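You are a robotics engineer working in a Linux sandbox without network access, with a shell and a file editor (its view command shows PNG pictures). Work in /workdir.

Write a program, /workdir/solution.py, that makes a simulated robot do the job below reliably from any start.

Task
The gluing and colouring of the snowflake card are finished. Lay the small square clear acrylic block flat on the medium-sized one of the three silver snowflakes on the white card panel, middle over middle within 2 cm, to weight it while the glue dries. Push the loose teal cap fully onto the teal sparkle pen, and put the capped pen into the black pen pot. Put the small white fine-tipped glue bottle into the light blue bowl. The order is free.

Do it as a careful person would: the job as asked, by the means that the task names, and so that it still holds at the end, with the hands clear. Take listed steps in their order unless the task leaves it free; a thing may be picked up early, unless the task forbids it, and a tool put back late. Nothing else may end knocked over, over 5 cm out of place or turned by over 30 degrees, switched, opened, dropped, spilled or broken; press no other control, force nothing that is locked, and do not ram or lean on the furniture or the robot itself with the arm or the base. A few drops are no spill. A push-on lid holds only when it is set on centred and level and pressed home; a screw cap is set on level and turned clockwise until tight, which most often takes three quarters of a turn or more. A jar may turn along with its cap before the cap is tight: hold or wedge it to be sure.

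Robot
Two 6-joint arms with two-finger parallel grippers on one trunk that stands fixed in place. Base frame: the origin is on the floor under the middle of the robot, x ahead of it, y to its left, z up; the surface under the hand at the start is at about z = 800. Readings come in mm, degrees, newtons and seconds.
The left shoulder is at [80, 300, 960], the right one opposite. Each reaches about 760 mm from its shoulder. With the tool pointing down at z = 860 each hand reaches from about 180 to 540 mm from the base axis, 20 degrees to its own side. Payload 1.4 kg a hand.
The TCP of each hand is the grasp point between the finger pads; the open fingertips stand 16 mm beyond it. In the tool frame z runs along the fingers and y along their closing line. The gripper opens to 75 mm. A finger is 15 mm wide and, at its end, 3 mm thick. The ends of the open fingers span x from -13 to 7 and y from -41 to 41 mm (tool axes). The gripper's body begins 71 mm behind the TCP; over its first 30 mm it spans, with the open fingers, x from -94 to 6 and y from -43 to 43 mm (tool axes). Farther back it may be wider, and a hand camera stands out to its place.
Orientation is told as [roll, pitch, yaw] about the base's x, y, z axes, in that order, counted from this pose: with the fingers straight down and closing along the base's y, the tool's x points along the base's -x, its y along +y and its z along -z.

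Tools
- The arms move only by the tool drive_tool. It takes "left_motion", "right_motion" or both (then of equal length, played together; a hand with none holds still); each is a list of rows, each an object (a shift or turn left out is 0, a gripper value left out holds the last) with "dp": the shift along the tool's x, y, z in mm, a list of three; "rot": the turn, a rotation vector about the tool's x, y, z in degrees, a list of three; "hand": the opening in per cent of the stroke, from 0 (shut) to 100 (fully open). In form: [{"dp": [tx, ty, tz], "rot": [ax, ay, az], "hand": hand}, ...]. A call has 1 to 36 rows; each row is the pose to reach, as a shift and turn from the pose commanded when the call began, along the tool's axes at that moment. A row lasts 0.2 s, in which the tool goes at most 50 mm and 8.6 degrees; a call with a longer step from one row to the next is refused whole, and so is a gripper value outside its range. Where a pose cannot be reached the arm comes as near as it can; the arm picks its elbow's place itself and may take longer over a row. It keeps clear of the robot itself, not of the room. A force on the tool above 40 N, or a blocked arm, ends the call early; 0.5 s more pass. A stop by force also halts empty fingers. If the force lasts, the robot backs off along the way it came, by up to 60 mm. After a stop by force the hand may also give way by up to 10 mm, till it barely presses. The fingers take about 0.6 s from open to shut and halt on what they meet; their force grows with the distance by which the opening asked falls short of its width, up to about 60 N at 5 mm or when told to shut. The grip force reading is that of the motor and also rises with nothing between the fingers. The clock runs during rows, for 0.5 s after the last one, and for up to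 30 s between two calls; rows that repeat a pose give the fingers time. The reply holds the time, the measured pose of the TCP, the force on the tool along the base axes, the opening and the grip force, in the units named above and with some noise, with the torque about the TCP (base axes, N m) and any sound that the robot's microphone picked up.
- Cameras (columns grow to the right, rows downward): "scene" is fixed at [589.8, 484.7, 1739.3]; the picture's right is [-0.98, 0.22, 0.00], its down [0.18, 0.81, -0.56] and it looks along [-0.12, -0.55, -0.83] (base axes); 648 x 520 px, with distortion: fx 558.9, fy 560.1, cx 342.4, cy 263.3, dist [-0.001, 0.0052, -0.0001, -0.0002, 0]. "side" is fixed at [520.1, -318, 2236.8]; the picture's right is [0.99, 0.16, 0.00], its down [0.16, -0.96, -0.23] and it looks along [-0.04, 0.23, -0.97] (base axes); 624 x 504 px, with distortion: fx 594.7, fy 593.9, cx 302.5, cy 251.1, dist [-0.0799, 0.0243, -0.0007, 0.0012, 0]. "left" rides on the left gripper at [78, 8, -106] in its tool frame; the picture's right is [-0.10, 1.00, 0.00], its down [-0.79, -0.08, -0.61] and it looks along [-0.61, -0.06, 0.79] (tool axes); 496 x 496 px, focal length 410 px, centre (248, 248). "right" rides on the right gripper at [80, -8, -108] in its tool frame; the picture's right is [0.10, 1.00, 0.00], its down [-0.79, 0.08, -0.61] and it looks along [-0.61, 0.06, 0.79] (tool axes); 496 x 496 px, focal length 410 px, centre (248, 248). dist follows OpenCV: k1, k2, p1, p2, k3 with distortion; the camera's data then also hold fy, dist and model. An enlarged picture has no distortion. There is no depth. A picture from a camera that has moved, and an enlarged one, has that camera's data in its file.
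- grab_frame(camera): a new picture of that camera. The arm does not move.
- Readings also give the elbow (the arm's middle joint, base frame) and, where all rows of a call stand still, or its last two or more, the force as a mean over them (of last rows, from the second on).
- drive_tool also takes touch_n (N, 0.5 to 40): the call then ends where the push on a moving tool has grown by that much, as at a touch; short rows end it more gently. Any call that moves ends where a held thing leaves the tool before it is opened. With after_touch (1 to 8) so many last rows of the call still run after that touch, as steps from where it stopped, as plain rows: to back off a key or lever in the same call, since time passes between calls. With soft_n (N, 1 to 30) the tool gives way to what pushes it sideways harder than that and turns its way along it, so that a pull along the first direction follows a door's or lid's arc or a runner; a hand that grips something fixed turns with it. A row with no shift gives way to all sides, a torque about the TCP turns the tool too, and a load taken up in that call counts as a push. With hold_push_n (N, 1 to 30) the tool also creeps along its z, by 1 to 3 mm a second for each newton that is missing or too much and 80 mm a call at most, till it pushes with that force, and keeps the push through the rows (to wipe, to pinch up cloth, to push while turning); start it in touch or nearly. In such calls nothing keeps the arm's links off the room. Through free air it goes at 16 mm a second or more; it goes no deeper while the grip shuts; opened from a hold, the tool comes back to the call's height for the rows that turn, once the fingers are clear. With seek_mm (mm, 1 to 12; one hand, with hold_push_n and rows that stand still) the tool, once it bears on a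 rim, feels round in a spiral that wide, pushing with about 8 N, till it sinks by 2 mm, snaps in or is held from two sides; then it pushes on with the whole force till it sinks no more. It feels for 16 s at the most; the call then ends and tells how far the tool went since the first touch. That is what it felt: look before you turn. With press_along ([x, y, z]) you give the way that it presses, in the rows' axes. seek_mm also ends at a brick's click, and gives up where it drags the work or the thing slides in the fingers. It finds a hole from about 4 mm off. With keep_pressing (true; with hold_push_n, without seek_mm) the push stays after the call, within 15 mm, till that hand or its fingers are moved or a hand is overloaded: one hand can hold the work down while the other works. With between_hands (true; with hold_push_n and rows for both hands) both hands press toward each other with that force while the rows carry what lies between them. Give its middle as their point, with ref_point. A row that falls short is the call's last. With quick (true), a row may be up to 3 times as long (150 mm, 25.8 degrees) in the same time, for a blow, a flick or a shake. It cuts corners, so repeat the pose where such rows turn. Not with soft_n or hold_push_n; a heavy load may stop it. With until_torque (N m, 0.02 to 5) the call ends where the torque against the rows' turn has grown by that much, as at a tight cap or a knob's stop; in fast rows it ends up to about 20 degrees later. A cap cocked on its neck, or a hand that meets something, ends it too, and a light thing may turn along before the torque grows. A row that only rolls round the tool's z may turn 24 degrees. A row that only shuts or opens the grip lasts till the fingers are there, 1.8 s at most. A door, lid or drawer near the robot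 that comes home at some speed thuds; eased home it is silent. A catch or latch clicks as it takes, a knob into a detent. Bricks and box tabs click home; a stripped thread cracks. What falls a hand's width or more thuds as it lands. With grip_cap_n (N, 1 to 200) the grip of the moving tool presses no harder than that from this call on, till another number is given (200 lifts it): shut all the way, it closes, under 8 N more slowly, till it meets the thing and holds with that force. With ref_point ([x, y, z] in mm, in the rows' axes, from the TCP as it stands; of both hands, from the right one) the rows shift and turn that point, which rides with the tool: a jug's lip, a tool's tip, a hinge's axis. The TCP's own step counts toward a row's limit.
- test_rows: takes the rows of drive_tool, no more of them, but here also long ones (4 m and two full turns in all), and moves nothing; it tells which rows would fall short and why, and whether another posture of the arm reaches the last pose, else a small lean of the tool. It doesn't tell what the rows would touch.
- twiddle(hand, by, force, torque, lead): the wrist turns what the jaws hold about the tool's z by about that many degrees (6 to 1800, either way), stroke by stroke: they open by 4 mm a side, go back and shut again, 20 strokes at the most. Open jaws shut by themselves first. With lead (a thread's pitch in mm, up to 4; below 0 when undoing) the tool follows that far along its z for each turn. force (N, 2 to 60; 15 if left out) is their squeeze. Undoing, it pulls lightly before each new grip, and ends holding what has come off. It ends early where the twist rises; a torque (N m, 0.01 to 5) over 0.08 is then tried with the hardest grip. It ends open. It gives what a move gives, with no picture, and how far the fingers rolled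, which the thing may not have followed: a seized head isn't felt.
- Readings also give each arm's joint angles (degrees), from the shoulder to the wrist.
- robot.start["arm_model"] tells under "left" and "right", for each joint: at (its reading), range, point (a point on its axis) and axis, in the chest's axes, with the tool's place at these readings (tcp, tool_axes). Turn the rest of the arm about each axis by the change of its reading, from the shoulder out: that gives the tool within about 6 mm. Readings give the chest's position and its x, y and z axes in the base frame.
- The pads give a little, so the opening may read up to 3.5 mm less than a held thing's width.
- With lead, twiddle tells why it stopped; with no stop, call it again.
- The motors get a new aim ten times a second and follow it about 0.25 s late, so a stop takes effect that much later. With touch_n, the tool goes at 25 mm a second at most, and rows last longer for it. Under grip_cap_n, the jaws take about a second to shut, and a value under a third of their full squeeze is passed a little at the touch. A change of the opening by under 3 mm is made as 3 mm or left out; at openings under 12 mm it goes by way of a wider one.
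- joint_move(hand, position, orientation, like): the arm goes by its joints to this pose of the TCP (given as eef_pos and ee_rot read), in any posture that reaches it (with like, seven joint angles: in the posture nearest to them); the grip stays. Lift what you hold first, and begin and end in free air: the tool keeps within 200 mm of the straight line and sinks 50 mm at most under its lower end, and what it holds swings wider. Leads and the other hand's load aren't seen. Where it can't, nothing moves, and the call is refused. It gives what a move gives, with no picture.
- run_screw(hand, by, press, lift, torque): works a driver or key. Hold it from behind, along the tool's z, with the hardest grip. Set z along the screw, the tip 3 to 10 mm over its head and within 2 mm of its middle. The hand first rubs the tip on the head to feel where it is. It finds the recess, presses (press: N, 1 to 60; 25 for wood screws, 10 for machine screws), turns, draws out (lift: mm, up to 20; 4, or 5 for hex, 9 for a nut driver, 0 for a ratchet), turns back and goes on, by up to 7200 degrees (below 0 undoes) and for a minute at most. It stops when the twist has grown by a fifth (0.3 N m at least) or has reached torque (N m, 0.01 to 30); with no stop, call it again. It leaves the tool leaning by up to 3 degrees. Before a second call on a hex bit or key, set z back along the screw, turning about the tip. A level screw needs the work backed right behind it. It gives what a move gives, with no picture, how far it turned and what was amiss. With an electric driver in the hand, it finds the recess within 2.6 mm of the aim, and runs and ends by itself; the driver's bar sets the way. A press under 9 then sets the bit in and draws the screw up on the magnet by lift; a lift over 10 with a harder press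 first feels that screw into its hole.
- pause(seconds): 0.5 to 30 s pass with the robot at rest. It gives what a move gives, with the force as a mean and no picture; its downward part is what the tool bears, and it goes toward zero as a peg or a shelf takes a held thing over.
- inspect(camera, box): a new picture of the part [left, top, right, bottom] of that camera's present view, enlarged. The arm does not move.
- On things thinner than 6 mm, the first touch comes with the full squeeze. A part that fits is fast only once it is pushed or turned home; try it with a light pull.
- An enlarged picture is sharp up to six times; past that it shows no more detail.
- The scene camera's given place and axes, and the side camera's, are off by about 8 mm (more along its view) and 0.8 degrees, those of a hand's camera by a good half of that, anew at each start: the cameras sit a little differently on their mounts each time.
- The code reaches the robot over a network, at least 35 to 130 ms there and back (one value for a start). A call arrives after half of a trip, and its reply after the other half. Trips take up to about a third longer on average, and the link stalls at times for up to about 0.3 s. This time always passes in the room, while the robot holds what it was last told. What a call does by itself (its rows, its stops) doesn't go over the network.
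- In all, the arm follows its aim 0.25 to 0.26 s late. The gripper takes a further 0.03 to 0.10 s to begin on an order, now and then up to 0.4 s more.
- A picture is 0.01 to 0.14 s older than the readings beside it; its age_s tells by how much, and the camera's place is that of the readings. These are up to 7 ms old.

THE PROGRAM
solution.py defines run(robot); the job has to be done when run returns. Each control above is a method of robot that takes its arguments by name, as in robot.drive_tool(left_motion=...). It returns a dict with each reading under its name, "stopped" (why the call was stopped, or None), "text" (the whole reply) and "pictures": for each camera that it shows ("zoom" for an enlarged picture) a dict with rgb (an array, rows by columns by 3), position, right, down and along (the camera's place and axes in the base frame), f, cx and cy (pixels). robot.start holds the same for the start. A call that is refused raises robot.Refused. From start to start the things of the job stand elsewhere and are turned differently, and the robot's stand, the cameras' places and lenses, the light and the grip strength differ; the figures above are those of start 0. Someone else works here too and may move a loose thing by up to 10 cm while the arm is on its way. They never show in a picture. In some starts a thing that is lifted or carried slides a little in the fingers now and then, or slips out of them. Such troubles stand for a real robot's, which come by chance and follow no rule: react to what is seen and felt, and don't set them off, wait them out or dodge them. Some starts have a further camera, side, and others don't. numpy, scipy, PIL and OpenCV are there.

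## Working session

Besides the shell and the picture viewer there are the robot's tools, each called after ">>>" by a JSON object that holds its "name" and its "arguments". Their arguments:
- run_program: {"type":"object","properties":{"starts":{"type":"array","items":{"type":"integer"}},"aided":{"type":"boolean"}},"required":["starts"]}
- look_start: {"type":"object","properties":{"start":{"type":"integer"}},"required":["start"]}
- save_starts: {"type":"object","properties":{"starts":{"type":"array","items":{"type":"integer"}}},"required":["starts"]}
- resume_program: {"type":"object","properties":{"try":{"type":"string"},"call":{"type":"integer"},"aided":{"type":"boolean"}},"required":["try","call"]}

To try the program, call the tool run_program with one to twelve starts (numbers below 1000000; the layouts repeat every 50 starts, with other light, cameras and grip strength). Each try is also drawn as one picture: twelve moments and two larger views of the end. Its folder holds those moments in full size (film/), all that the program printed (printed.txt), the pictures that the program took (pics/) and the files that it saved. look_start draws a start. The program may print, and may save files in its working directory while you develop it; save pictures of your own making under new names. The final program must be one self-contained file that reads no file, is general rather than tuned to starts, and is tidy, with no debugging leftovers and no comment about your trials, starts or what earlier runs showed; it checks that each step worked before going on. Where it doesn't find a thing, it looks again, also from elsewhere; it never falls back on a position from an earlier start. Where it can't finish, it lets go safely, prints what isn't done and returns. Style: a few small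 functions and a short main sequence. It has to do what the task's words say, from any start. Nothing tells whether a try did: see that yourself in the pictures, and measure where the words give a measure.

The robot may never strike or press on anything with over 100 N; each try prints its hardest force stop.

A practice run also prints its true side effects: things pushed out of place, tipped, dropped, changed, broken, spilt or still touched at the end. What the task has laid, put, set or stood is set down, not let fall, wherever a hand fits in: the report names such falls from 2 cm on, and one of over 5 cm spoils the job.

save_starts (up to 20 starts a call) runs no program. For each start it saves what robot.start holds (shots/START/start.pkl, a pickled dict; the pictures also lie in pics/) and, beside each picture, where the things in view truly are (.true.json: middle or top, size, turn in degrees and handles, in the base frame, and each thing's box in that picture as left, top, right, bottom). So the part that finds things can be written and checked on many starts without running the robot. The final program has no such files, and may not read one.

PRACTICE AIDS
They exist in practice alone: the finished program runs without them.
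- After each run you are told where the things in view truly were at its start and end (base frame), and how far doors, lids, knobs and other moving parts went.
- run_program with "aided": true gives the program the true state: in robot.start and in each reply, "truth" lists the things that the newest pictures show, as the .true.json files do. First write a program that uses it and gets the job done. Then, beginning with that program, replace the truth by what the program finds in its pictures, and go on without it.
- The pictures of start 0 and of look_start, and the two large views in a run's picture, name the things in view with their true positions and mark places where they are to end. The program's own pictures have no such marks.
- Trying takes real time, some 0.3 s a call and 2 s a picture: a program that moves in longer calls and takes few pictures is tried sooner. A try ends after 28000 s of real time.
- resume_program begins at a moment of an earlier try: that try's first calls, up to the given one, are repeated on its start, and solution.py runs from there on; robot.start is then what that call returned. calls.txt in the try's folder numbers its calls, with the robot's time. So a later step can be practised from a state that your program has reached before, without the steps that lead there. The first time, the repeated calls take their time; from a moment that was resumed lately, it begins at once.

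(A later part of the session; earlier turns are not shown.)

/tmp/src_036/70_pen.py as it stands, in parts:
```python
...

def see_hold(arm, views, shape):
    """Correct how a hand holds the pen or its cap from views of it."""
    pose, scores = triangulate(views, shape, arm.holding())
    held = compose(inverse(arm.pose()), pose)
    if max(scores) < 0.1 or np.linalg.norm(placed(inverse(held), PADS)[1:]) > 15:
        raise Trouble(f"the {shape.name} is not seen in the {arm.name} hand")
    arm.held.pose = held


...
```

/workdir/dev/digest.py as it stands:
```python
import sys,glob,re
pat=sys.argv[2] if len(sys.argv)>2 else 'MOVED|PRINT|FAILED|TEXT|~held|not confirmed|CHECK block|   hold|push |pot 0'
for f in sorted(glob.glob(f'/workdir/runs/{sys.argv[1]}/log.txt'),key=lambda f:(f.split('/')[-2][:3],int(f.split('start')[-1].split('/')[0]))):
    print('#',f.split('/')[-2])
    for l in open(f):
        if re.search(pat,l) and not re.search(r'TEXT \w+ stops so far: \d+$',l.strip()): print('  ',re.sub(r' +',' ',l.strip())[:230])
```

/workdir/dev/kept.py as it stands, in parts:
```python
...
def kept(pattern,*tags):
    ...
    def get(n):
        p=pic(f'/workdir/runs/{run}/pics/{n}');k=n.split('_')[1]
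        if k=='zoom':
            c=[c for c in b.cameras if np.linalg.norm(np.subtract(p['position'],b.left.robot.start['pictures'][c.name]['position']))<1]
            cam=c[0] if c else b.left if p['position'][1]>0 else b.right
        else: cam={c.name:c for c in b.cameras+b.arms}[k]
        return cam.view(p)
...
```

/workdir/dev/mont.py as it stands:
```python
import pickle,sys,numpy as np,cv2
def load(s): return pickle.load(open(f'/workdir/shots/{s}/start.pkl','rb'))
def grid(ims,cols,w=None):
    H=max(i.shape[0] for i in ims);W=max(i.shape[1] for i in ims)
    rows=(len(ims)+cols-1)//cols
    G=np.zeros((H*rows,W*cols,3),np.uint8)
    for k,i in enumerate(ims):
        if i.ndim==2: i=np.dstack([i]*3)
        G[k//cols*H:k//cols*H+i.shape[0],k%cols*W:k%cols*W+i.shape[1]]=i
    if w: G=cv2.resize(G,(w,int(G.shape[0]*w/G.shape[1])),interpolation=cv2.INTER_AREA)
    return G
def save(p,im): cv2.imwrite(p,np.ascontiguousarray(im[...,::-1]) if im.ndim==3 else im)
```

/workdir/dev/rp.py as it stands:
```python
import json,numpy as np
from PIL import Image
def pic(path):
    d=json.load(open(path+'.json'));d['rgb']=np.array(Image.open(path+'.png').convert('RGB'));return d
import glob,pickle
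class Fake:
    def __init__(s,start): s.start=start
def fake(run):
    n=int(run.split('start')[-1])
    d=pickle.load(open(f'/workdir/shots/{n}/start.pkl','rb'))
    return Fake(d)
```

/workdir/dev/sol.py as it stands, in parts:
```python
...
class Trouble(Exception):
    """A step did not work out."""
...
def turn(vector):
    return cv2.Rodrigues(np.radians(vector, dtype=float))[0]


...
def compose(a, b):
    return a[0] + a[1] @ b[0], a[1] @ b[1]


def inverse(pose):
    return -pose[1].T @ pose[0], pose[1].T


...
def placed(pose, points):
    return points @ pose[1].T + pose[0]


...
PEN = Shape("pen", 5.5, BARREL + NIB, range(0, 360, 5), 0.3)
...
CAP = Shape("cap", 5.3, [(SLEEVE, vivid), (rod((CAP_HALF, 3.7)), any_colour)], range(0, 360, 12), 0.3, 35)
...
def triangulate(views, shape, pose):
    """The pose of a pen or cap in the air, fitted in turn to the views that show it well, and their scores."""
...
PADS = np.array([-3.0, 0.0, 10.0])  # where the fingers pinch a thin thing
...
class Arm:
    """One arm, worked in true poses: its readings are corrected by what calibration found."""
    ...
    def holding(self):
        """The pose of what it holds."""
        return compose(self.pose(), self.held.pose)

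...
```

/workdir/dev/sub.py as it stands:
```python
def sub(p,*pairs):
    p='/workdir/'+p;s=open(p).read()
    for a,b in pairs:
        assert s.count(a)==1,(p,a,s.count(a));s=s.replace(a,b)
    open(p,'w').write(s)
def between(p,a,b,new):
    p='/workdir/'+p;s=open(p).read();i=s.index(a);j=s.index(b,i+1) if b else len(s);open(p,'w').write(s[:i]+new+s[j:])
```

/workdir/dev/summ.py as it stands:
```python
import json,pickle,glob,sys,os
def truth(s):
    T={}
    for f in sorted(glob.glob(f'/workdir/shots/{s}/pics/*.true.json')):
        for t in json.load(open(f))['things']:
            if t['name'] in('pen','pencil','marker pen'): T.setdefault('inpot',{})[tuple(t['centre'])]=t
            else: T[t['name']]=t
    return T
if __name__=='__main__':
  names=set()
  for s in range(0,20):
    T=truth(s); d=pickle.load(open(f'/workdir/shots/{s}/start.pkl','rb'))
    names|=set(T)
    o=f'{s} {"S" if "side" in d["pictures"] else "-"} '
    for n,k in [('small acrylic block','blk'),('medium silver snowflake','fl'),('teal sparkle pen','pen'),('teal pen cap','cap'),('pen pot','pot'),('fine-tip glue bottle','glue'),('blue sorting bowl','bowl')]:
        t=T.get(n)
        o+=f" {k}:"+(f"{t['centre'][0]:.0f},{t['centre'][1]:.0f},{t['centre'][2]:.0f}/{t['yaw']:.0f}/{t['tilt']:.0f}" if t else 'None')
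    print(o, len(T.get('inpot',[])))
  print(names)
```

View /workdir/v/k45.png

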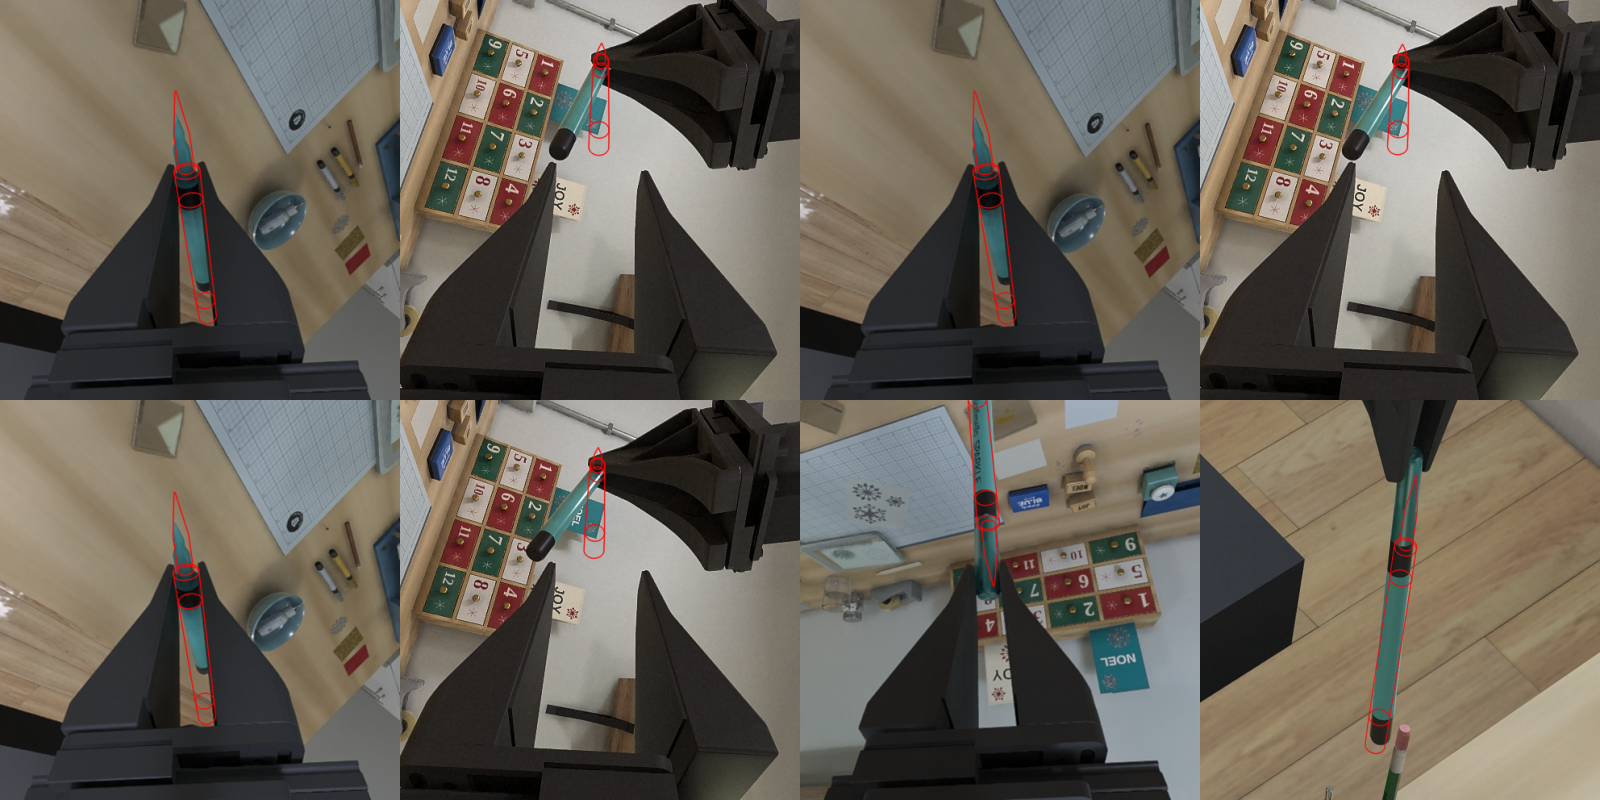

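```bash
cd /workdir/dev; cat > k45b.py <<'E'
from kept import *
from multiprocessing import Pool
def job(a):
    run,tag,vs,T,name,pose=a
    n=int(run.split('start')[-1])
    d=pickle.load(open('/workdir/shots/0/start.pkl','rb'))
    out=[]
    if len(vs)<2 or vs[1].picture['rgb'].shape[0]!=496 or vs[1].picture['f']>420: return None
    # which hand holds it: the one whose pads are nearest to its axis
    tools=[]
    for v in vs:
        best=None
        for nm in ('left','right'):
            class R: start=d
            arm=Arm(R,nm,d);t=compose(v.pose,inverse(arm.mount))
            if (v.pose[0][1]>vs[0].pose[0][1]/2+vs[1].pose[0][1]/2)==(nm=='left'): tools.append((nm,t))
    nm,tool=min(tools,key=lambda t:np.linalg.norm(placed(inverse(pose),placed(t[1],PADS))[1:])+0.1*abs(placed(inverse(pose),placed(t[1],PADS))[0]))
    for shape in ({'pen':[PEN] ,'cap':[CAP]}[name]):
        res=[]
        for swing in (0,-10,10,-20,20,-30,30):
            sw=compose(tool,compose((PADS-turn(Y*swing)@PADS,turn(Y*swing)),compose(inverse(tool),pose)))
            p,s=triangulate(vs,shape,sw);res.append((swing,p,s))
        b=max(res,key=lambda r:sum(r[2]))
        t=T.get('teal sparkle pen' if name=='pen' else 'teal pen cap')
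        out.append(f"{run} {name} {nm} s0 {np.round(res[0][2],2).tolist()} best {b[0]} {np.round(b[2],2).tolist()} tilt {np.degrees(np.arccos(abs(b[1][1][2,0]))):.0f} vs {t and t['tilt']} off {t and (b[1][0]-t['centre'])} off0 {t and (res[0][1][0]-t['centre'])}")
    return out
A=[a for pat in ('03[5-9]_*','04*') for a in kept(pat,'tri')]
print(len(A))
with Pool(8) as p:
    for o in p.imap(job,A):
        if o: print(*o,sep='\n')
E
nproc; timeout 550 python3 k45b.py | cut -c1-200 | head -80
```

```text
2
72
035_start11 pen left s0 [0.48, 0.46] best 0 [0.48, 0.46] tilt 90 vs 90 off [ 1.1 -2.9 -1.3] off0 [ 1.1 -2.9 -1.3]
035_start11 pen left s0 [0.41, 0.2] best 0 [0.41, 0.2] tilt 90 vs 90 off [ 1.3 -5.8 -0.7] off0 [ 1.3 -5.8 -0.7]
035_start11 pen right s0 [0.31, 0.38] best 0 [0.31, 0.38] tilt 90 vs 90 off [-1.  -6.2 -4.5] off0 [-1.  -6.2 -4.5]
035_start11 pen left s0 [0.49, 0.39] best 0 [0.49, 0.39] tilt 90 vs 90 off [-0.1 -2.2 -1. ] off0 [-0.1 -2.2 -1. ]
035_start30 pen right s0 [0.41, 0.32] best 0 [0.41, 0.32] tilt 89 vs 89 off [-0.2 -1.6 -2.4] off0 [-0.2 -1.6 -2.4]
035_start38 pen right s0 [0.15, 0.0] best -10 [0.18, 0.01] tilt 85 vs 90 off [19.  30.2  2.3] off0 [13.9 31.6 -0.7]
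035_start38 pen right s0 [0.16, 0.01] best -10 [0.18, 0.01] tilt 85 vs 90 off [18.5 29.7  2.4] off0 [13.4 31.1 -0.5]
035_start38 pen right s0 [0.15, 0.0] best -10 [0.19, 0.01] tilt 85 vs 90 off [18.4 29.7  1.7] off0 [13.4 31.  -1.3]
035_start38 pen right s0 [0.15, 0.04] best 0 [0.15, 0.04] tilt 90 vs 90 off [13.8 31.  -0.6] off0 [13.8 31.  -0.6]
035_start38 pen right s0 [0.16, 0.05] best 0 [0.16, 0.05] tilt 90 vs 90 off [13.8 30.4 -0.1] off0 [13.8 30.4 -0.1]
035_start38 pen right s0 [0.16, 0.07] best 0 [0.16, 0.07] tilt 90 vs 91 off [13.6 30.2  1. ] off0 [13.6 30.2  1. ]
035_start38 pen right s0 [0.14, 0.0] best -10 [0.18, 0.01] tilt 85 vs 89 off [19.1 29.1  0.8] off0 [14.1 30.4 -2.2]
035_start38 pen right s0 [0.13, 0.01] best -10 [0.18, 0.01] tilt 85 vs 89 off [18.7 29.7  0.7] off0 [13.7 31.  -2.2]
035_start38 pen right s0 [0.15, 0.04] best -10 [0.18, 0.01] tilt 85 vs 89 off [18.7 29.9  1.3] off0 [13.8 31.2 -1.6]
035_start38 pen right s0 [0.14, 0.05] best -10 [0.18, 0.02] tilt 85 vs 89 off [19.3 29.9  1. ] off0 [14.3 31.2 -1.9]
035_start38 pen right s0 [0.2, 0.11] best 0 [0.2, 0.11] tilt 89 vs 89 off [13.2 31.8 -0.9] off0 [13.2 31.8 -0.9]
035_start38 pen right s0 [0.02, 0.28] best 0 [0.02, 0.28] tilt 90 vs 89 off [ 20.2  38.4 -10.1] off0 [ 20.2  38.4 -10.1]
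035_start38 pen right s0 [0.14, 0.02] best -10 [0.15, 0.01] tilt 85 vs 91 off [18.7 29.4  1. ] off0 [13.7 30.8 -2.2]
035_start38 pen right s0 [0.14, 0.05] best 0 [0.14, 0.05] tilt 90 vs 91 off [14.7 31.1 -2. ] off0 [14.7 31.1 -2. ]
035_start38 pen right s0 [0.14, 0.07] best 0 [0.14, 0.07] tilt 90 vs 91 off [14.4 31.3 -1.7] off0 [14.4 31.3 -1.7]
035_start38 pen right s0 [0.14, 0.05] best 0 [0.14, 0.05] tilt 90 vs 91 off [14.7 30.2 -2.5] off0 [14.7 30.2 -2.5]
035_start38 pen right s0 [0.15, 0.08] best 0 [0.15, 0.08] tilt 90 vs 91 off [14.6 29.8  0.5] off0 [14.6 29.8  0.5]
035_start38 pen right s0 [0.14, 0.14] best 0 [0.14, 0.14] tilt 90 vs 91 off [14.4 30.7  0. ] off0 [14.4 30.7  0. ]
035_start38 pen right s0 [0.0, 0.26] best 0 [0.0, 0.26] tilt 90 vs 91 off [ 24.8  39.8 -12.7] off0 [ 24.8  39.8 -12.7]
035_start38 pen right s0 [0.13, 0.2] best 0 [0.13, 0.2] tilt 90 vs 91 off [14.  30.3  0.1] off0 [14.  30.3  0.1]
035_start38 pen right s0 [0.01, 0.31] best 0 [0.01, 0.31] tilt 90 vs 91 off [20.9 35.8 -8.6] off0 [20.9 35.8 -8.6]
035_start38 pen right s0 [0.14, 0.29] best 0 [0.14, 0.29] tilt 90 vs 91 off [17.5 34.2 -5.7] off0 [17.5 34.2 -5.7]
035_start38 pen right s0 [0.18, 0.18] best 0 [0.18, 0.18] tilt 89 vs 90 off [23.3 24.7 -1.9] off0 [23.3 24.7 -1.9]
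045_start64 pen left s0 [0.11, 0.03] best 10 [0.52, 0.35] tilt 79 vs 79 off [2.4 0.4 0.4] off0 [0.5 5.5 5.6]
045_start64 pen left s0 [0.1, 0.07] best 10 [0.42, 0.32] tilt 77 vs 76 off [ 1.2 -1.4  0.2] off0 [-1.2  4.8  6. ]
045_start64 pen left s0 [0.08, 0.06] best 20 [0.41, 0.26] tilt 73 vs 72 off [ 1.4 -0.3  0.1] off0 [-2.7  4.4  7.6]
```

```bash
cd /workdir/dev; python3 - <<'E'
from sub import sub
sub('src/70_pen.py',('''def see_hold(arm, views, shape):
    """Correct how a hand holds the pen or its cap from views of it."""
    pose, scores = triangulate(views, shape, arm.holding())
''','''def check_swing(arm, views, shape):
    """If all the views show the thing swung round between the pads, note that hold and have the step begin anew."""
    swings = [(PADS - turn(Y * angle) @ PADS, turn(Y * angle)) for angle in (-30, -20, -10, 10, 20, 30)]
    fits = [triangulate(views, shape, compose(compose(arm.pose(), swing), arm.held.pose)) for swing in swings]
    pose, scores = max(fits, key=lambda fit: min(fit[1]))
    if min(scores) > 0.22:
        arm.held.pose = compose(inverse(arm.pose()), pose)
        raise Trouble(f"the {shape.name} has swung round in the {arm.name} hand")


def see_hold(arm, views, shape):
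    """Correct how a hand holds the pen or its cap from views of it."""
    pose, scores = triangulate(views, shape, arm.holding())
    if max(scores) < 0.22:
        check_swing(arm, views, shape)
'''))
E
./build.sh m_g.py
```

```text
UNDEFINED tweak in run
```

>>> {"name": "run_program", "arguments": {"starts": [64,68,69,70,71,72,73,74,75,76,77,78], "aided": true}}

```text
start 64: the program ran to its end; ended at 416 s after 300 calls; force stops 0; side effects: none; picture: runs/046_start64/film.png
truly, at the start (base frame, mm): small acrylic block middle [517.0, 0.0, 805.0], turned -52.0 degrees; medium silver snowflake middle [677.0, -47.0, 804.0], turned -88.0 degrees; teal sparkle pen middle [445.0, 49.0, 806.0], turned -90.0 degrees; pen pot middle [403.0, 256.0, 849.0], turned -120.0 degrees; fine-tip glue bottle middle [525.0, -170.0, 812.0], turned -90.0 degrees; blue sorting bowl middle [484.0, -342.0, 821.0], turned 94.0 degrees; pen middle [431.0, 255.0, 875.0], turned 176.0 degrees; marker pen middle [413.0, 269.0, 871.0], turned -14.0 degrees; pencil middle [419.0, 228.0, 889.0], turned 121.0 degrees; pencil middle [387.0, 283.0, 889.0], turned -58.0 degrees; pen middle [388.0, 232.0, 875.0], turned 62.0 degrees; pen middle [374.0, 255.0, 875.0], turned 0.0 degrees; large acrylic block middle [605.0, 225.0, 806.0], turned -82.0 degrees; white background card middle [620.0, 350.0, 800.0], turned -94.0 degrees; glue nozzle middle [565.0, -170.0, 812.0], turned -90.0 degrees; teal pen cap middle [510.0, 80.0, 820.0], turned -90.0 degrees
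truly, at the end (base frame, mm): small acrylic block middle [680.0, -46.0, 809.0], turned -68.0 degrees; medium silver snowflake middle [677.0, -47.0, 804.0], turned -88.0 degrees; teal sparkle pen middle [403.0, 250.0, 873.0], turned 0.0 degrees; pen pot middle [403.0, 256.0, 849.0], turned -120.0 degrees; fine-tip glue bottle middle [483.0, -343.0, 827.0], turned -90.0 degrees; blue sorting bowl middle [484.0, -342.0, 821.0], turned 94.0 degrees; teal pen cap middle [403.0, 250.0, 929.0], turned -80.0 degrees; pencil middle [387.0, 283.0, 889.0], turned -58.0 degrees; pen middle [374.0, 255.0, 875.0], turned 0.0 degrees; pen middle [388.0, 232.0, 875.0], turned 62.0 degrees; pencil middle [419.0, 228.0, 889.0], turned 121.0 degrees; marker pen middle [413.0, 269.0, 871.0], turned -13.0 degrees; pen middle [431.0, 255.0, 875.0], turned 176.0 degrees; glue nozzle middle [521.0, -343.0, 839.0], turned -90.0 degrees; silver sparkle pen middle [614.0, -418.0, 806.0], turned 95.0 degrees; large acrylic block middle [605.0, 225.0, 806.0], turned -82.0 degrees

start 68: the program ran to its end; ended at 411 s after 287 calls; force stops 0; side effects: none; picture: runs/046_start68/film.png
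truly, at the start (base frame, mm): small acrylic block middle [452.0, 110.0, 805.0], turned -46.0 degrees; medium silver snowflake middle [627.0, 53.0, 804.0], turned -88.0 degrees; teal sparkle pen middle [395.0, 149.0, 806.0], turned -90.0 degrees; pen pot middle [394.0, 325.0, 849.0], turned 103.0 degrees; fine-tip glue bottle middle [475.0, -70.0, 812.0], turned -90.0 degrees; blue sorting bowl middle [417.0, -237.0, 821.0], turned 9.0 degrees; pencil middle [425.0, 316.0, 889.0], turned 165.0 degrees; large acrylic block middle [555.0, 325.0, 806.0], turned -82.0 degrees; pen middle [414.0, 346.0, 875.0], turned -137.0 degrees; marker pen middle [396.0, 308.0, 871.0], turned -150.0 degrees; pen middle [388.0, 353.0, 875.0], turned -75.0 degrees; pen middle [373.0, 306.0, 875.0], turned 39.0 degrees; teal pen cap middle [460.0, 180.0, 820.0], turned -90.0 degrees; pencil middle [363.0, 334.0, 889.0], turned -16.0 degrees; cream note card middle [655.0, 325.0, 800.0], turned -87.0 degrees; white background card middle [570.0, 450.0, 800.0], turned -94.0 degrees
truly, at the end (base frame, mm): small acrylic block middle [627.0, 52.0, 809.0], turned -114.0 degrees; medium silver snowflake middle [626.0, 53.0, 804.0], turned -88.0 degrees; teal sparkle pen middle [398.0, 328.0, 873.0], turned -1.0 degrees; pen pot middle [394.0, 325.0, 849.0], turned 103.0 degrees; fine-tip glue bottle middle [416.0, -238.0, 827.0], turned -42.0 degrees; blue sorting bowl middle [417.0, -237.0, 821.0], turned 9.0 degrees; teal pen cap middle [398.0, 328.0, 929.0], turned -152.0 degrees; pencil middle [363.0, 334.0, 889.0], turned -16.0 degrees; pen middle [373.0, 306.0, 875.0], turned 39.0 degrees; pen middle [388.0, 353.0, 875.0], turned -75.0 degrees; pencil middle [425.0, 316.0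, 889.0], turned 165.0 degrees; pen middle [414.0, 346.0, 875.0], turned -137.0 degrees; marker pen middle [396.0, 308.0, 871.0], turned -150.0 degrees; glue nozzle middle [441.0, -209.0, 839.0], turned -42.0 degrees; large acrylic block middle [555.0, 325.0, 806.0], turned -82.0 degrees; silver sparkle pen middle [564.0, -318.0, 806.0], turned 95.0 degrees

start 69: the program ran to its end; ended at 421 s after 291 calls; force stops 0; side effects: none; picture: runs/046_start69/film.png
truly, at the start (base frame, mm): small acrylic block middle [452.0, -12.0, 805.0], turned 69.0 degrees; medium silver snowflake middle [627.0, 3.0, 804.0], turned -88.0 degrees; teal sparkle pen middle [395.0, 99.0, 806.0], turned -90.0 degrees; pen pot middle [380.0, 329.0, 849.0], turned -158.0 degrees; fine-tip glue bottle middle [475.0, -120.0, 812.0], turned -90.0 degrees; blue sorting bowl middle [433.0, -360.0, 821.0], turned -144.0 degrees; large acrylic block middle [555.0, 275.0, 806.0], turned -82.0 degrees; pen middle [402.0, 311.0, 875.0], turned 138.0 degrees; marker pen middle [396.0, 333.0, 871.0], turned -51.0 degrees; pencil middle [376.0, 297.0, 889.0], turned 83.0 degrees; pencil middle [384.0, 361.0, 889.0], turned -96.0 degrees; white background card middle [570.0, 400.0, 800.0], turned -94.0 degrees; pen middle [354.0, 319.0, 875.0], turned 24.0 degrees; pen middle [357.0, 346.0, 875.0], turned -38.0 degrees; cream note card middle [655.0, 275.0, 800.0], turned -87.0 degrees; teal pen cap middle [460.0, 130.0, 820.0], turned -90.0 degrees
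truly, at the end (base frame, mm): small acrylic block middle [622.0, 5.0, 809.0], turned 152.0 degrees; medium silver snowflake middle [626.0, 3.0, 804.0], turned -88.0 degrees; teal sparkle pen middle [381.0, 324.0, 873.0], turned 3.0 degrees; pen pot middle [380.0, 329.0, 849.0], turned -158.0 degrees; fine-tip glue bottle middle [434.0, -359.0, 828.0], turned -61.0 degrees; blue sorting bowl middle [433.0, -360.0, 821.0], turned -144.0 degrees; teal pen cap middle [381.0, 325.0, 929.0], turned -33.0 degrees; pencil middle [376.0, 297.0, 889.0], turned 83.0 degrees; pencil middle [384.0, 361.0, 889.0], turned -96.0 degrees; pen middle [354.0, 319.0, 875.0], turned 24.0 degrees; pen middle [357.0, 346.0, 875.0], turned -38.0 degrees; pen middle [402.0, 311.0, 875.0], turned 138.0 degrees; marker pen middle [396.0, 333.0, 871.0], turned -51.0 degrees; glue nozzle middle [467.0, -341.0, 840.0], turned -61.0 degrees; silver sparkle pen middle [564.0, -368.0, 806.0], turned 95.0 degrees; large acrylic block middle [555.0, 275.0, 806.0], turned -82.0 degrees

start 70: the program ran to its end; ended at 445 s after 314 calls; force stops 0; side effects: none; picture: runs/046_start70/film.png
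truly, at the start (base frame, mm): small acrylic block middle [475.0, 83.0, 805.0], turned 99.0 degrees; medium silver snowflake middle [677.0, 103.0, 804.0], turned -88.0 degrees; teal sparkle pen middle [445.0, 199.0, 806.0], turned -90.0 degrees; pen pot middle [485.0, 388.0, 849.0], turned 61.0 degrees; fine-tip glue bottle middle [525.0, -20.0, 812.0], turned -90.0 degrees; blue sorting bowl middle [504.0, -270.0, 821.0], turned 77.0 degrees; pen middle [457.0, 388.0, 875.0], turned -3.0 degrees; marker pen middle [475.0, 375.0, 871.0], turned 168.0 degrees; pencil middle [502.0, 361.0, 889.0], turned 123.0 degrees; pencil middle [468.0, 415.0, 889.0], turned -58.0 degrees; pen middle [514.0, 390.0, 875.0], turned -179.0 degrees; teal pen cap middle [510.0, 230.0, 820.0], turned -90.0 degrees; pen middle [499.0, 412.0, 875.0], turned -117.0 degrees; silver sparkle pen middle [614.0, -268.0, 806.0], turned 95.0 degrees; large acrylic block middle [605.0, 375.0, 806.0], turned -82.0 degrees; silver pen cap middle [619.0, -324.0, 806.0], turned 95.0 degrees
truly, at the end (base frame, mm): small acrylic block middle [679.0, 101.0, 809.0], turned 72.0 degrees; medium silver snowflake middle [676.0, 103.0, 804.0], turned -88.0 degrees; teal sparkle pen middle [490.0, 394.0, 873.0], turned 39.0 degrees; pen pot middle [485.0, 388.0, 849.0], turned 61.0 degrees; fine-tip glue bottle middle [504.0, -271.0, 827.0], turned -90.0 degrees; blue sorting bowl middle [504.0, -270.0, 821.0], turned 77.0 degrees; teal pen cap middle [490.0, 394.0, 929.0], turned -51.0 degrees; pen middle [457.0, 388.0, 875.0], turned -3.0 degrees; pencil middle [468.0, 415.0, 889.0], turned -58.0 degrees; pencil middle [502.0, 361.0, 889.0], turned 123.0 degrees; marker pen middle [475.0, 375.0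, 871.0], turned 168.0 degrees; pen middle [499.0, 412.0, 875.0], turned -117.0 degrees; pen middle [514.0, 390.0, 875.0], turned -179.0 degrees; glue nozzle middle [542.0, -271.0, 839.0], turned -90.0 degrees; large acrylic block middle [605.0, 375.0, 806.0], turned -82.0 degrees; medium snowflake die middle [595.0, -425.0, 800.0], turned -90.0 degrees

start 71: the program ran to its end; ended at 414 s after 285 calls; force stops 0; side effects: none; picture: runs/046_start71/film.png
truly, at the start (base frame, mm): small acrylic block middle [387.0, -25.0, 805.0], turned 49.0 degrees; medium silver snowflake middle [627.0, 3.0, 804.0], turned -88.0 degrees; teal sparkle pen middle [395.0, 99.0, 806.0], turned -90.0 degrees; pen pot middle [399.0, 345.0, 849.0], turned -41.0 degrees; fine-tip glue bottle middle [475.0, -120.0, 812.0], turned -90.0 degrees; blue sorting bowl middle [362.0, -256.0, 821.0], turned 175.0 degrees; pen middle [420.0, 326.0, 875.0], turned 141.0 degrees; pencil middle [429.0, 356.0, 889.0], turned -160.0 degrees; large acrylic block middle [555.0, 275.0, 806.0], turned -82.0 degrees; pen middle [395.0, 317.0, 875.0], turned 79.0 degrees; pen middle [405.0, 373.0, 875.0], turned -105.0 degrees; marker pen middle [388.0, 358.0, 871.0], turned 66.0 degrees; pencil middle [369.0, 334.0, 889.0], turned 21.0 degrees; white background card middle [570.0, 400.0, 800.0], turned -94.0 degrees; cream note card middle [655.0, 275.0, 800.0], turned -87.0 degrees; teal pen cap middle [460.0, 130.0, 820.0], turned -90.0 degrees
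truly, at the end (base frame, mm): small acrylic block middle [629.0, 1.0, 809.0], turned 62.0 degrees; medium silver snowflake middle [626.0, 3.0, 804.0], turned -88.0 degrees; teal sparkle pen middle [406.0, 342.0, 873.0], turned -31.0 degrees; pen pot middle [399.0, 345.0, 849.0], turned -41.0 degrees; fine-tip glue bottle middle [360.0, -257.0, 827.0], turned -22.0 degrees; blue sorting bowl middle [362.0, -256.0, 821.0], turned 175.0 degrees; teal pen cap middle [406.0, 342.0, 929.0], turned -71.0 degrees; pencil middle [369.0, 334.0, 889.0], turned 21.0 degrees; pen middle [395.0, 317.0, 875.0], turned 79.0 degrees; pencil middle [429.0, 356.0, 889.0], turned -160.0 degrees; pen middle [405.0, 373.0, 875.0], turned -105.0 degrees; marker pen middle [388.0, 358.0, 871.0], turned 66.0 degrees; pen middle [420.0, 326.0, 875.0], turned 141.0 degrees; glue nozzle middle [374.0, -221.0, 838.0], turned -22.0 degrees; silver sparkle pen middle [564.0, -368.0, 806.0], turned 95.0 degrees; large acrylic block middle [555.0, 275.0, 806.0], turned -82.0 degrees

start 72: the program ran to its end; ended at 525 s after 366 calls; force stops 0; side effects: none; picture: runs/046_start72/film.png
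truly, at the start (base frame, mm): small acrylic block middle [399.0, 65.0, 805.0], turned -174.0 degrees; medium silver snowflake middle [627.0, 103.0, 804.0], turned -88.0 degrees; teal sparkle pen middle [395.0, 199.0, 806.0], turned -90.0 degrees; pen pot middle [435.0, 481.0, 849.0], turned 177.0 degrees; fine-tip glue bottle middle [475.0, -20.0, 812.0], turned -90.0 degrees; blue sorting bowl middle [367.0, -212.0, 821.0], turned -24.0 degrees; teal pen cap middle [460.0, 230.0, 820.0], turned -90.0 degrees; pencil middle [418.0, 454.0, 889.0], turned 58.0 degrees; pen middle [447.0, 455.0, 875.0], turned 113.0 degrees; pen middle [407.0, 484.0, 875.0], turned -1.0 degrees; marker pen middle [451.0, 478.0, 871.0], turned -77.0 degrees; silver sparkle pen middle [564.0, -268.0, 806.0], turned 95.0 degrees; silver pen cap middle [569.0, -324.0, 806.0], turned 95.0 degrees; large acrylic block middle [555.0, 375.0, 806.0], turned -82.0 degrees; pen middle [421.0, 506.0, 875.0], turned -63.0 degrees; pencil middle [452.0, 508.0, 889.0], turned -121.0 degrees
truly, at the end (base frame, mm): small acrylic block middle [628.0, 101.0, 809.0], turned -19.0 degrees; medium silver snowflake middle [627.0, 103.0, 804.0], turned -88.0 degrees; teal sparkle pen middle [433.0, 482.0, 873.0], turned -16.0 degrees; pen pot middle [435.0, 481.0, 849.0], turned 177.0 degrees; fine-tip glue bottle middle [365.0, -213.0, 827.0], turned -12.0 degrees; blue sorting bowl middle [367.0, -212.0, 821.0], turned -24.0 degrees; teal pen cap middle [433.0, 482.0, 929.0], turned -30.0 degrees; pencil middle [418.0, 454.0, 889.0], turned 58.0 degrees; pen middle [407.0, 484.0, 875.0], turned -1.0 degrees; pen middle [447.0, 455.0, 875.0], turned 113.0 degrees; pen middle [421.0, 506.0, 875.0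], turned -63.0 degrees; marker pen middle [451.0, 478.0, 871.0], turned -77.0 degrees; pencil middle [452.0, 508.0, 889.0], turned -121.0 degrees; glue nozzle middle [372.0, -175.0, 839.0], turned -12.0 degrees; large acrylic block middle [555.0, 375.0, 806.0], turned -82.0 degrees; medium snowflake die middle [545.0, -425.0, 800.0], turned -90.0 degrees

start 73: the program ran to its end; ended at 420 s after 285 calls; force stops 0; side effects: none; picture: runs/046_start73/film.png
truly, at the start (base frame, mm): small acrylic block middle [496.0, 95.0, 805.0], turned 100.0 degrees; medium silver snowflake middle [677.0, 53.0, 804.0], turned -88.0 degrees; teal sparkle pen middle [445.0, 149.0, 806.0], turned -90.0 degrees; pen pot middle [477.0, 382.0, 849.0], turned 26.0 degrees; fine-tip glue bottle middle [525.0, -70.0, 812.0], turned -90.0 degrees; blue sorting bowl middle [377.0, -157.0, 821.0], turned -167.0 degrees; marker pen middle [461.0, 377.0, 871.0], turned 132.0 degrees; pencil middle [475.0, 350.0, 889.0], turned 88.0 degrees; pen middle [454.0, 399.0, 875.0], turned -38.0 degrees; pen middle [501.0, 367.0, 875.0], turned 146.0 degrees; pencil middle [479.0, 414.0, 889.0], turned -93.0 degrees; pen middle [503.0, 393.0, 875.0], turned -152.0 degrees; silver sparkle pen middle [614.0, -318.0, 806.0], turned 95.0 degrees; teal pen cap middle [510.0, 180.0, 820.0], turned -90.0 degrees; silver pen cap middle [619.0, -374.0, 806.0], turned 95.0 degrees; gold sparkle pen middle [651.0, -322.0, 806.0], turned 98.0 degrees
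truly, at the end (base frame, mm): small acrylic block middle [679.0, 51.0, 809.0], turned 68.0 degrees; medium silver snowflake middle [676.0, 53.0, 804.0], turned -88.0 degrees; teal sparkle pen middle [483.0, 383.0, 873.0], turned -2.0 degrees; pen pot middle [477.0, 382.0, 849.0], turned 26.0 degrees; fine-tip glue bottle middle [376.0, -155.0, 828.0], turned -15.0 degrees; blue sorting bowl middle [377.0, -157.0, 821.0], turned -167.0 degrees; teal pen cap middle [483.0, 383.0, 929.0], turned -28.0 degrees; pencil middle [475.0, 350.0, 889.0], turned 88.0 degrees; pen middle [454.0, 399.0, 875.0], turned -38.0 degrees; marker pen middle [461.0, 377.0, 871.0], turned 132.0 degrees; pencil middle [479.0, 414.0, 889.0], turned -93.0 degrees; pen middle [501.0, 367.0, 875.0], turned 146.0 degrees; pen middle [503.0, 393.0, 875.0], turned -152.0 degrees; glue nozzle middle [383.0, -118.0, 840.0], turned -15.0 degrees; large acrylic block middle [605.0, 325.0, 806.0], turned -82.0 degrees; silver sparkle pen middle [614.0, -318.0, 806.0], turned 95.0 degrees

start 74: the program ran to its end; ended at 435 s after 317 calls; force stops 0; side effects: none; picture: runs/046_start74/film.png
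truly, at the start (base frame, mm): small acrylic block middle [506.0, -18.0, 805.0], turned -15.0 degrees; medium silver snowflake middle [727.0, 3.0, 804.0], turned -88.0 degrees; teal sparkle pen middle [495.0, 99.0, 806.0], turned -90.0 degrees; pen pot middle [434.0, 319.0, 849.0], turned 38.0 degrees; fine-tip glue bottle middle [575.0, -120.0, 812.0], turned -90.0 degrees; blue sorting bowl middle [435.0, -293.0, 821.0], turned -178.0 degrees; pen middle [408.0, 330.0, 875.0], turned -26.0 degrees; marker pen middle [420.0, 310.0, 871.0], turned 145.0 degrees; pencil middle [429.0, 351.0, 889.0], turned -81.0 degrees; pencil middle [439.0, 288.0, 889.0], turned 100.0 degrees; pen middle [457.0, 336.0, 875.0], turned -140.0 degrees; pen middle [461.0, 310.0, 875.0], turned 158.0 degrees; silver sparkle pen middle [664.0, -368.0, 806.0], turned 95.0 degrees; glue nozzle middle [615.0, -120.0, 812.0], turned -90.0 degrees; silver pen cap middle [669.0, -424.0, 806.0], turned 95.0 degrees; teal pen cap middle [560.0, 130.0, 820.0], turned -90.0 degrees
truly, at the end (base frame, mm): small acrylic block middle [723.0, 5.0, 809.0], turned -24.0 degrees; medium silver snowflake middle [728.0, 2.0, 804.0], turned -88.0 degrees; teal sparkle pen middle [437.0, 321.0, 873.0], turned 1.0 degrees; pen pot middle [434.0, 319.0, 849.0], turned 38.0 degrees; fine-tip glue bottle middle [434.0, -294.0, 827.0], turned -60.0 degrees; blue sorting bowl middle [435.0, -293.0, 821.0], turned -179.0 degrees; teal pen cap middle [437.0, 321.0, 929.0], turned -45.0 degrees; pencil middle [429.0, 351.0, 889.0], turned -81.0 degrees; pen middle [408.0, 330.0, 875.0], turned -26.0 degrees; pencil middle [439.0, 288.0, 889.0], turned 100.0 degrees; marker pen middle [420.0, 310.0, 871.0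], turned 145.0 degrees; pen middle [457.0, 336.0, 875.0], turned -140.0 degrees; pen middle [461.0, 310.0, 875.0], turned 158.0 degrees; glue nozzle middle [467.0, -275.0, 838.0], turned -60.0 degrees

start 75: the program ran to its end; ended at 471 s after 300 calls; force stops 0; side effects: none; picture: runs/046_start75/film.png
truly, at the start (base frame, mm): small acrylic block middle [558.0, -5.0, 805.0], turned 165.0 degrees; medium silver snowflake middle [727.0, 53.0, 804.0], turned -88.0 degrees; teal sparkle pen middle [495.0, 149.0, 806.0], turned -90.0 degrees; pen pot middle [545.0, 379.0, 849.0], turned 73.0 degrees; fine-tip glue bottle middle [575.0, -70.0, 812.0], turned -90.0 degrees; blue sorting bowl middle [483.0, -210.0, 821.0], turned 47.0 degrees; pen middle [517.0, 373.0, 875.0], turned 9.0 degrees; marker pen middle [538.0, 364.0, 871.0], turned 180.0 degrees; pencil middle [523.0, 402.0, 889.0], turned -46.0 degrees; pencil middle [567.0, 356.0, 889.0], turned 135.0 degrees; pen middle [554.0, 406.0, 875.0], turned -105.0 degrees; pen middle [573.0, 387.0, 875.0], turned -167.0 degrees; teal pen cap middle [560.0, 180.0, 820.0], turned -90.0 degrees; large acrylic block middle [655.0, 325.0, 806.0], turned -82.0 degrees; silver sparkle pen middle [664.0, -318.0, 806.0], turned 95.0 degrees; silver pen cap middle [669.0, -374.0, 806.0], turned 95.0 degrees
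truly, at the end (base frame, mm): small acrylic block middle [720.0, 53.0, 809.0], turned 160.0 degrees; medium silver snowflake middle [727.0, 53.0, 804.0], turned -88.0 degrees; teal sparkle pen middle [549.0, 383.0, 873.0], turned 4.0 degrees; pen pot middle [545.0, 379.0, 849.0], turned 73.0 degrees; fine-tip glue bottle middle [484.0, -212.0, 828.0], turned -90.0 degrees; blue sorting bowl middle [483.0, -210.0, 821.0], turned 47.0 degrees; teal pen cap middle [549.0, 383.0, 929.0], turned -22.0 degrees; pencil middle [523.0, 402.0, 889.0], turned -46.0 degrees; pen middle [517.0, 373.0, 875.0], turned 9.0 degrees; marker pen middle [538.0, 364.0, 871.0], turned 180.0 degrees; pencil middle [567.0, 356.0, 889.0], turned 135.0 degrees; pen middle [554.0, 406.0, 875.0], turned -105.0 degrees; pen middle [573.0, 387.0, 875.0], turned -167.0 degrees; glue nozzle middle [522.0, -212.0, 839.0], turned -90.0 degrees

start 76: the program ran to its end; ended at 396 s after 289 calls; force stops 0; side effects: none; picture: runs/046_start76/film.png
truly, at the start (base frame, mm): small acrylic block middle [553.0, -57.0, 805.0], turned 41.0 degrees; medium silver snowflake middle [727.0, 3.0, 804.0], turned -88.0 degrees; teal sparkle pen middle [495.0, 99.0, 806.0], turned -90.0 degrees; pen pot middle [450.0, 349.0, 849.0], turned -19.0 degrees; fine-tip glue bottle middle [575.0, -120.0, 812.0], turned -90.0 degrees; blue sorting bowl middle [409.0, -240.0, 821.0], turned 96.0 degrees; pencil middle [426.0, 328.0, 889.0], turned 43.0 degrees; marker pen middle [435.0, 357.0, 871.0], turned 87.0 degrees; pen middle [456.0, 321.0, 875.0], turned 101.0 degrees; pen middle [446.0, 377.0, 875.0], turned -83.0 degrees; pen middle [476.0, 339.0, 875.0], turned 163.0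 degrees; pencil middle [474.0, 370.0, 889.0], turned -138.0 degrees; silver sparkle pen middle [664.0, -368.0, 806.0], turned 95.0 degrees; glue nozzle middle [615.0, -120.0, 812.0], turned -90.0 degrees; silver pen cap middle [669.0, -424.0, 806.0], turned 95.0 degrees; teal pen cap middle [560.0, 130.0, 820.0], turned -90.0 degrees
truly, at the end (base frame, mm): small acrylic block middle [720.0, 5.0, 809.0], turned 67.0 degrees; medium silver snowflake middle [727.0, 3.0, 804.0], turned -88.0 degrees; teal sparkle pen middle [458.0, 349.0, 873.0], turned -31.0 degrees; pen pot middle [450.0, 349.0, 849.0], turned -19.0 degrees; fine-tip glue bottle middle [410.0, -242.0, 827.0], turned -40.0 degrees; blue sorting bowl middle [409.0, -240.0, 821.0], turned 96.0 degrees; teal pen cap middle [458.0, 349.0, 929.0], turned -73.0 degrees; pencil middle [426.0, 328.0, 889.0], turned 43.0 degrees; pen middle [446.0, 377.0, 875.0], turned -83.0 degrees; marker pen middle [435.0, 357.0, 871.0], turned 87.0 degrees; pen middle [456.0, 321.0, 875.0], turned 101.0 degrees; pencil middle [474.0, 370.0, 889.0], turned -138.0 degrees; pen middle [476.0, 339.0, 875.0], turned 163.0 degrees; glue nozzle middle [434.0, -212.0, 839.0], turned -40.0 degrees

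start 77: the program ran to its end; ended at 467 s after 332 calls; force stops 0; side effects: none; picture: runs/046_start77/film.png
truly, at the start (base frame, mm): small acrylic block middle [526.0, -43.0, 805.0], turned -57.0 degrees; medium silver snowflake middle [677.0, 3.0, 804.0], turned -88.0 degrees; teal sparkle pen middle [445.0, 99.0, 806.0], turned -90.0 degrees; pen pot middle [473.0, 250.0, 849.0], turned 161.0 degrees; fine-tip glue bottle middle [525.0, -120.0, 812.0], turned -90.0 degrees; blue sorting bowl middle [455.0, -279.0, 821.0], turned 68.0 degrees; pen middle [447.0, 260.0, 875.0], turned -17.0 degrees; pencil middle [449.0, 229.0, 889.0], turned 42.0 degrees; pen middle [466.0, 278.0, 875.0], turned -79.0 degrees; pen middle [478.0, 222.0, 875.0], turned 97.0 degrees; marker pen middle [488.0, 243.0, 871.0], turned -92.0 degrees; pencil middle [497.0, 271.0, 889.0], turned -137.0 degrees; silver sparkle pen middle [614.0, -368.0, 806.0], turned 95.0 degrees; glue nozzle middle [565.0, -120.0, 812.0], turned -90.0 degrees; silver pen cap middle [619.0, -424.0, 806.0], turned 95.0 degrees; gold sparkle pen middle [651.0, -372.0, 806.0], turned 98.0 degrees
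truly, at the end (base frame, mm): small acrylic block middle [677.0, 6.0, 809.0], turned -25.0 degrees; medium silver snowflake middle [677.0, 2.0, 804.0], turned -88.0 degrees; teal sparkle pen middle [476.0, 252.0, 873.0], turned -46.0 degrees; pen pot middle [473.0, 250.0, 849.0], turned 161.0 degrees; fine-tip glue bottle middle [457.0, -281.0, 828.0], turned -90.0 degrees; blue sorting bowl middle [455.0, -279.0, 821.0], turned 68.0 degrees; teal pen cap middle [476.0, 252.0, 929.0], turned -156.0 degrees; pen middle [447.0, 260.0, 875.0], turned -17.0 degrees; pencil middle [449.0, 229.0, 889.0], turned 42.0 degrees; pen middle [466.0, 278.0, 874.0], turned -79.0 degrees; pencil middle [497.0, 271.0, 889.0], turned -137.0 degrees; pen middle [478.0, 222.0, 875.0], turned 97.0 degrees; marker pen middle [488.0, 242.0, 871.0], turned -92.0 degrees; glue nozzle middle [495.0, -281.0, 840.0], turned -90.0 degrees; silver sparkle pen middle [614.0, -368.0, 806.0], turned 95.0 degrees; large acrylic block middle [605.0, 275.0, 806.0], turned -82.0 degrees

start 78: the program ran to its end; ended at 437 s after 298 calls; force stops 0; side effects: none; picture: runs/046_start78/film.png
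truly, at the start (base frame, mm): small acrylic block middle [544.0, 129.0, 805.0], turned -174.0 degrees; medium silver snowflake middle [727.0, 103.0, 804.0], turned -88.0 degrees; teal sparkle pen middle [495.0, 199.0, 806.0], turned -90.0 degrees; pen pot middle [442.0, 415.0, 849.0], turned 162.0 degrees; fine-tip glue bottle middle [575.0, -20.0, 812.0], turned -90.0 degrees; blue sorting bowl middle [485.0, -275.0, 821.0], turned 14.0 degrees; pencil middle [418.0, 393.0, 889.0], turned 43.0 degrees; pen middle [447.0, 387.0, 875.0], turned 98.0 degrees; marker pen middle [457.0, 408.0, 871.0], turned -92.0 degrees; pen middle [416.0, 425.0, 875.0], turned -16.0 degrees; pen middle [435.0, 443.0, 875.0], turned -78.0 degrees; pencil middle [465.0, 437.0, 889.0], turned -136.0 degrees; teal pen cap middle [560.0, 230.0, 820.0], turned -90.0 degrees; large acrylic block middle [655.0, 375.0, 806.0], turned -82.0 degrees; silver sparkle pen middle [664.0, -268.0, 806.0], turned 95.0 degrees; silver pen cap middle [669.0, -324.0, 806.0], turned 95.0 degrees
truly, at the end (base frame, mm): small acrylic block middle [732.0, 98.0, 809.0], turned 164.0 degrees; medium silver snowflake middle [727.0, 102.0, 804.0], turned -88.0 degrees; teal sparkle pen middle [439.0, 414.0, 873.0], turned -19.0 degrees; pen pot middle [442.0, 415.0, 849.0], turned 162.0 degrees; fine-tip glue bottle middle [489.0, -274.0, 828.0], turned -60.0 degrees; blue sorting bowl middle [485.0, -275.0, 821.0], turned 14.0 degrees; teal pen cap middle [439.0, 414.0, 929.0], turned -79.0 degrees; pencil middle [418.0, 393.0, 889.0], turned 43.0 degrees; pen middle [416.0, 425.0, 875.0], turned -16.0 degrees; pen middle [447.0, 387.0, 875.0], turned 98.0 degrees; pen middle [435.0, 443.0, 875.0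], turned -78.0 degrees; pencil middle [465.0, 437.0, 889.0], turned -136.0 degrees; marker pen middle [457.0, 408.0, 871.0], turned -91.0 degrees; glue nozzle middle [522.0, -255.0, 841.0], turned -60.0 degrees
```

```bash
cd /workdir/dev; python3 digest.py '046_*' 'MOVED|PRINT|CRASH|TEXT|== set|~held|CHECK block|CHECK slid' | grep -v "joint 4 at its end" | sed 's/array//' | cut -c1-160
```

```text
# 046_start64
   CHECK slid False 0.69 (([-0.7, 1.5, -0.5]), 0)
   CHECK block 0.46 seen [3.4 2.4 5. ] true [3. 1. 5.]
   416s PRINT Done.
# 046_start68
   CHECK slid False 0.58 (([-0.1, -2.7, -0.6]), 0)
   CHECK block 0.47 seen [-0.7 -0.2 5. ] true [ 1. -1. 5.]
   411s PRINT Done.
# 046_start69
   CHECK slid False 0.39 (([ 2.5, -0.6, -1.2]), 0)
   CHECK block 0.31 seen [-4. -2. 5.] true [-4. 2. 5.]
   421s PRINT Done.
# 046_start70
   387s PRINT Setback: the left hand misses the block.
   ~MOVED small acrylic block [475. 83. 805.] -> [511. 37. 805.] yaw 96.0 tilt 0 between 375s and 400s
   CHECK slid False 0.66 (([ 0.9, -2.4, 0.8]), 0)
   CHECK block 0.46 seen [ 1.9 -1.1 5. ] true [ 3. -2. 5.]
   444s PRINT Done.
# 046_start71
   CHECK slid False 0.55 (([ 0.3, -2.8, 1. ]), 0)
   CHECK block 0.52 seen [ 1.3 -1.1 5. ] true [ 3. -2. 5.]
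   414s PRINT Done.
# 046_start72
   ~held teal sparkle pen left off in tool by [ 5.9 1.4 -6. ] scene 342.7
   ~held teal sparkle pen left off in tool by [-0.2 1.2 0.3] scene 356.6
   CHECK slid True 0.3 (([ 0.6, -2.5, -1.1]), 0)
   == set_down 420s [-17. -33. 108. 61. 78. -11.] [-17. -33. 109. 61. 78. -10.]
   420s PRINT Setback: the block had slid in the fingers.
   CHECK slid True 0.27 (([ 1.3, -3.2, -2.8]), 0)
   == set_down 474s [-17. -33. 108. 62. 78. -11.] [-17. -33. 109. 61. 78. -10.]
   474s PRINT Setback: the block had slid in the fingers.
   CHECK block 0.48 seen [ 4.7 -3.2 5. ] true [ 1. -2. 5.]
   525s PRINT Done.
# 046_start73
   CHECK slid False 0.64 (([-1.8, -3.7, 2.1]), 0)
   CHECK block 0.38 seen [ 2.4 -1.3 5. ] true [ 3. -2. 5.]
   420s PRINT Done.
# 046_start74
   TEXT left stopped in row 4 (left hand): the held thing left the tool; the commanded pose is now the measured one
   378s PRINT Setback: left hand: stopped in row 4 (left hand): the held thing left the tool; the commanded pose is now the measured one.
   CHECK slid False 0.57 (([ 2. , -4.1, -2.1]), 6)
   CHECK block 0.59 seen [-4. 2.4 5. ] true [-5. 3. 5.]
   434s PRINT Done.
# 046_start75
   ~held teal sparkle pen left off in tool by [ 7.1 -1.5 -5.8] scene 387.1
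   CHECK slid False 0.78 (([ 0.6, -4.2, -5.1]), 10)
   CHECK block 0.39 seen [-6.9 0.9 5. ] true [-7. 0. 5.]
   470s PRINT Done.
# 046_start76
   CHECK slid False 0.76 (([ 1.1, -3.3, -1.6]), 8)
   CHECK block 0.5 seen [-6.5 3. 5. ] true [-7. 2. 5.]
   396s PRINT Done.
# 046_start77
   == set_down 233s [-16. -32. 109. 62. 79. -12.] [-15. -28. 107. 64. 79. -10.]
   233s PRINT Setback: the pen had to be moved first.
   ~held teal sparkle pen left off in tool by [-0.7 -4.5 -7.3] left 399.7
   CHECK slid False 0.82 (([ 1.4, -0.9, -2.6]), 2)
   CHECK block 0.56 seen [0.1 4. 5. ] true [0. 4. 5.]
   467s PRINT Done.
# 046_start78
   CHECK slid False 0.66 (([-1.2, -5.2, 3.4]), 4)
   CHECK block 0.43 seen [ 4.8 -3.8 5. ] true [ 5. -4. 5.]
   437s PRINT Done.
```

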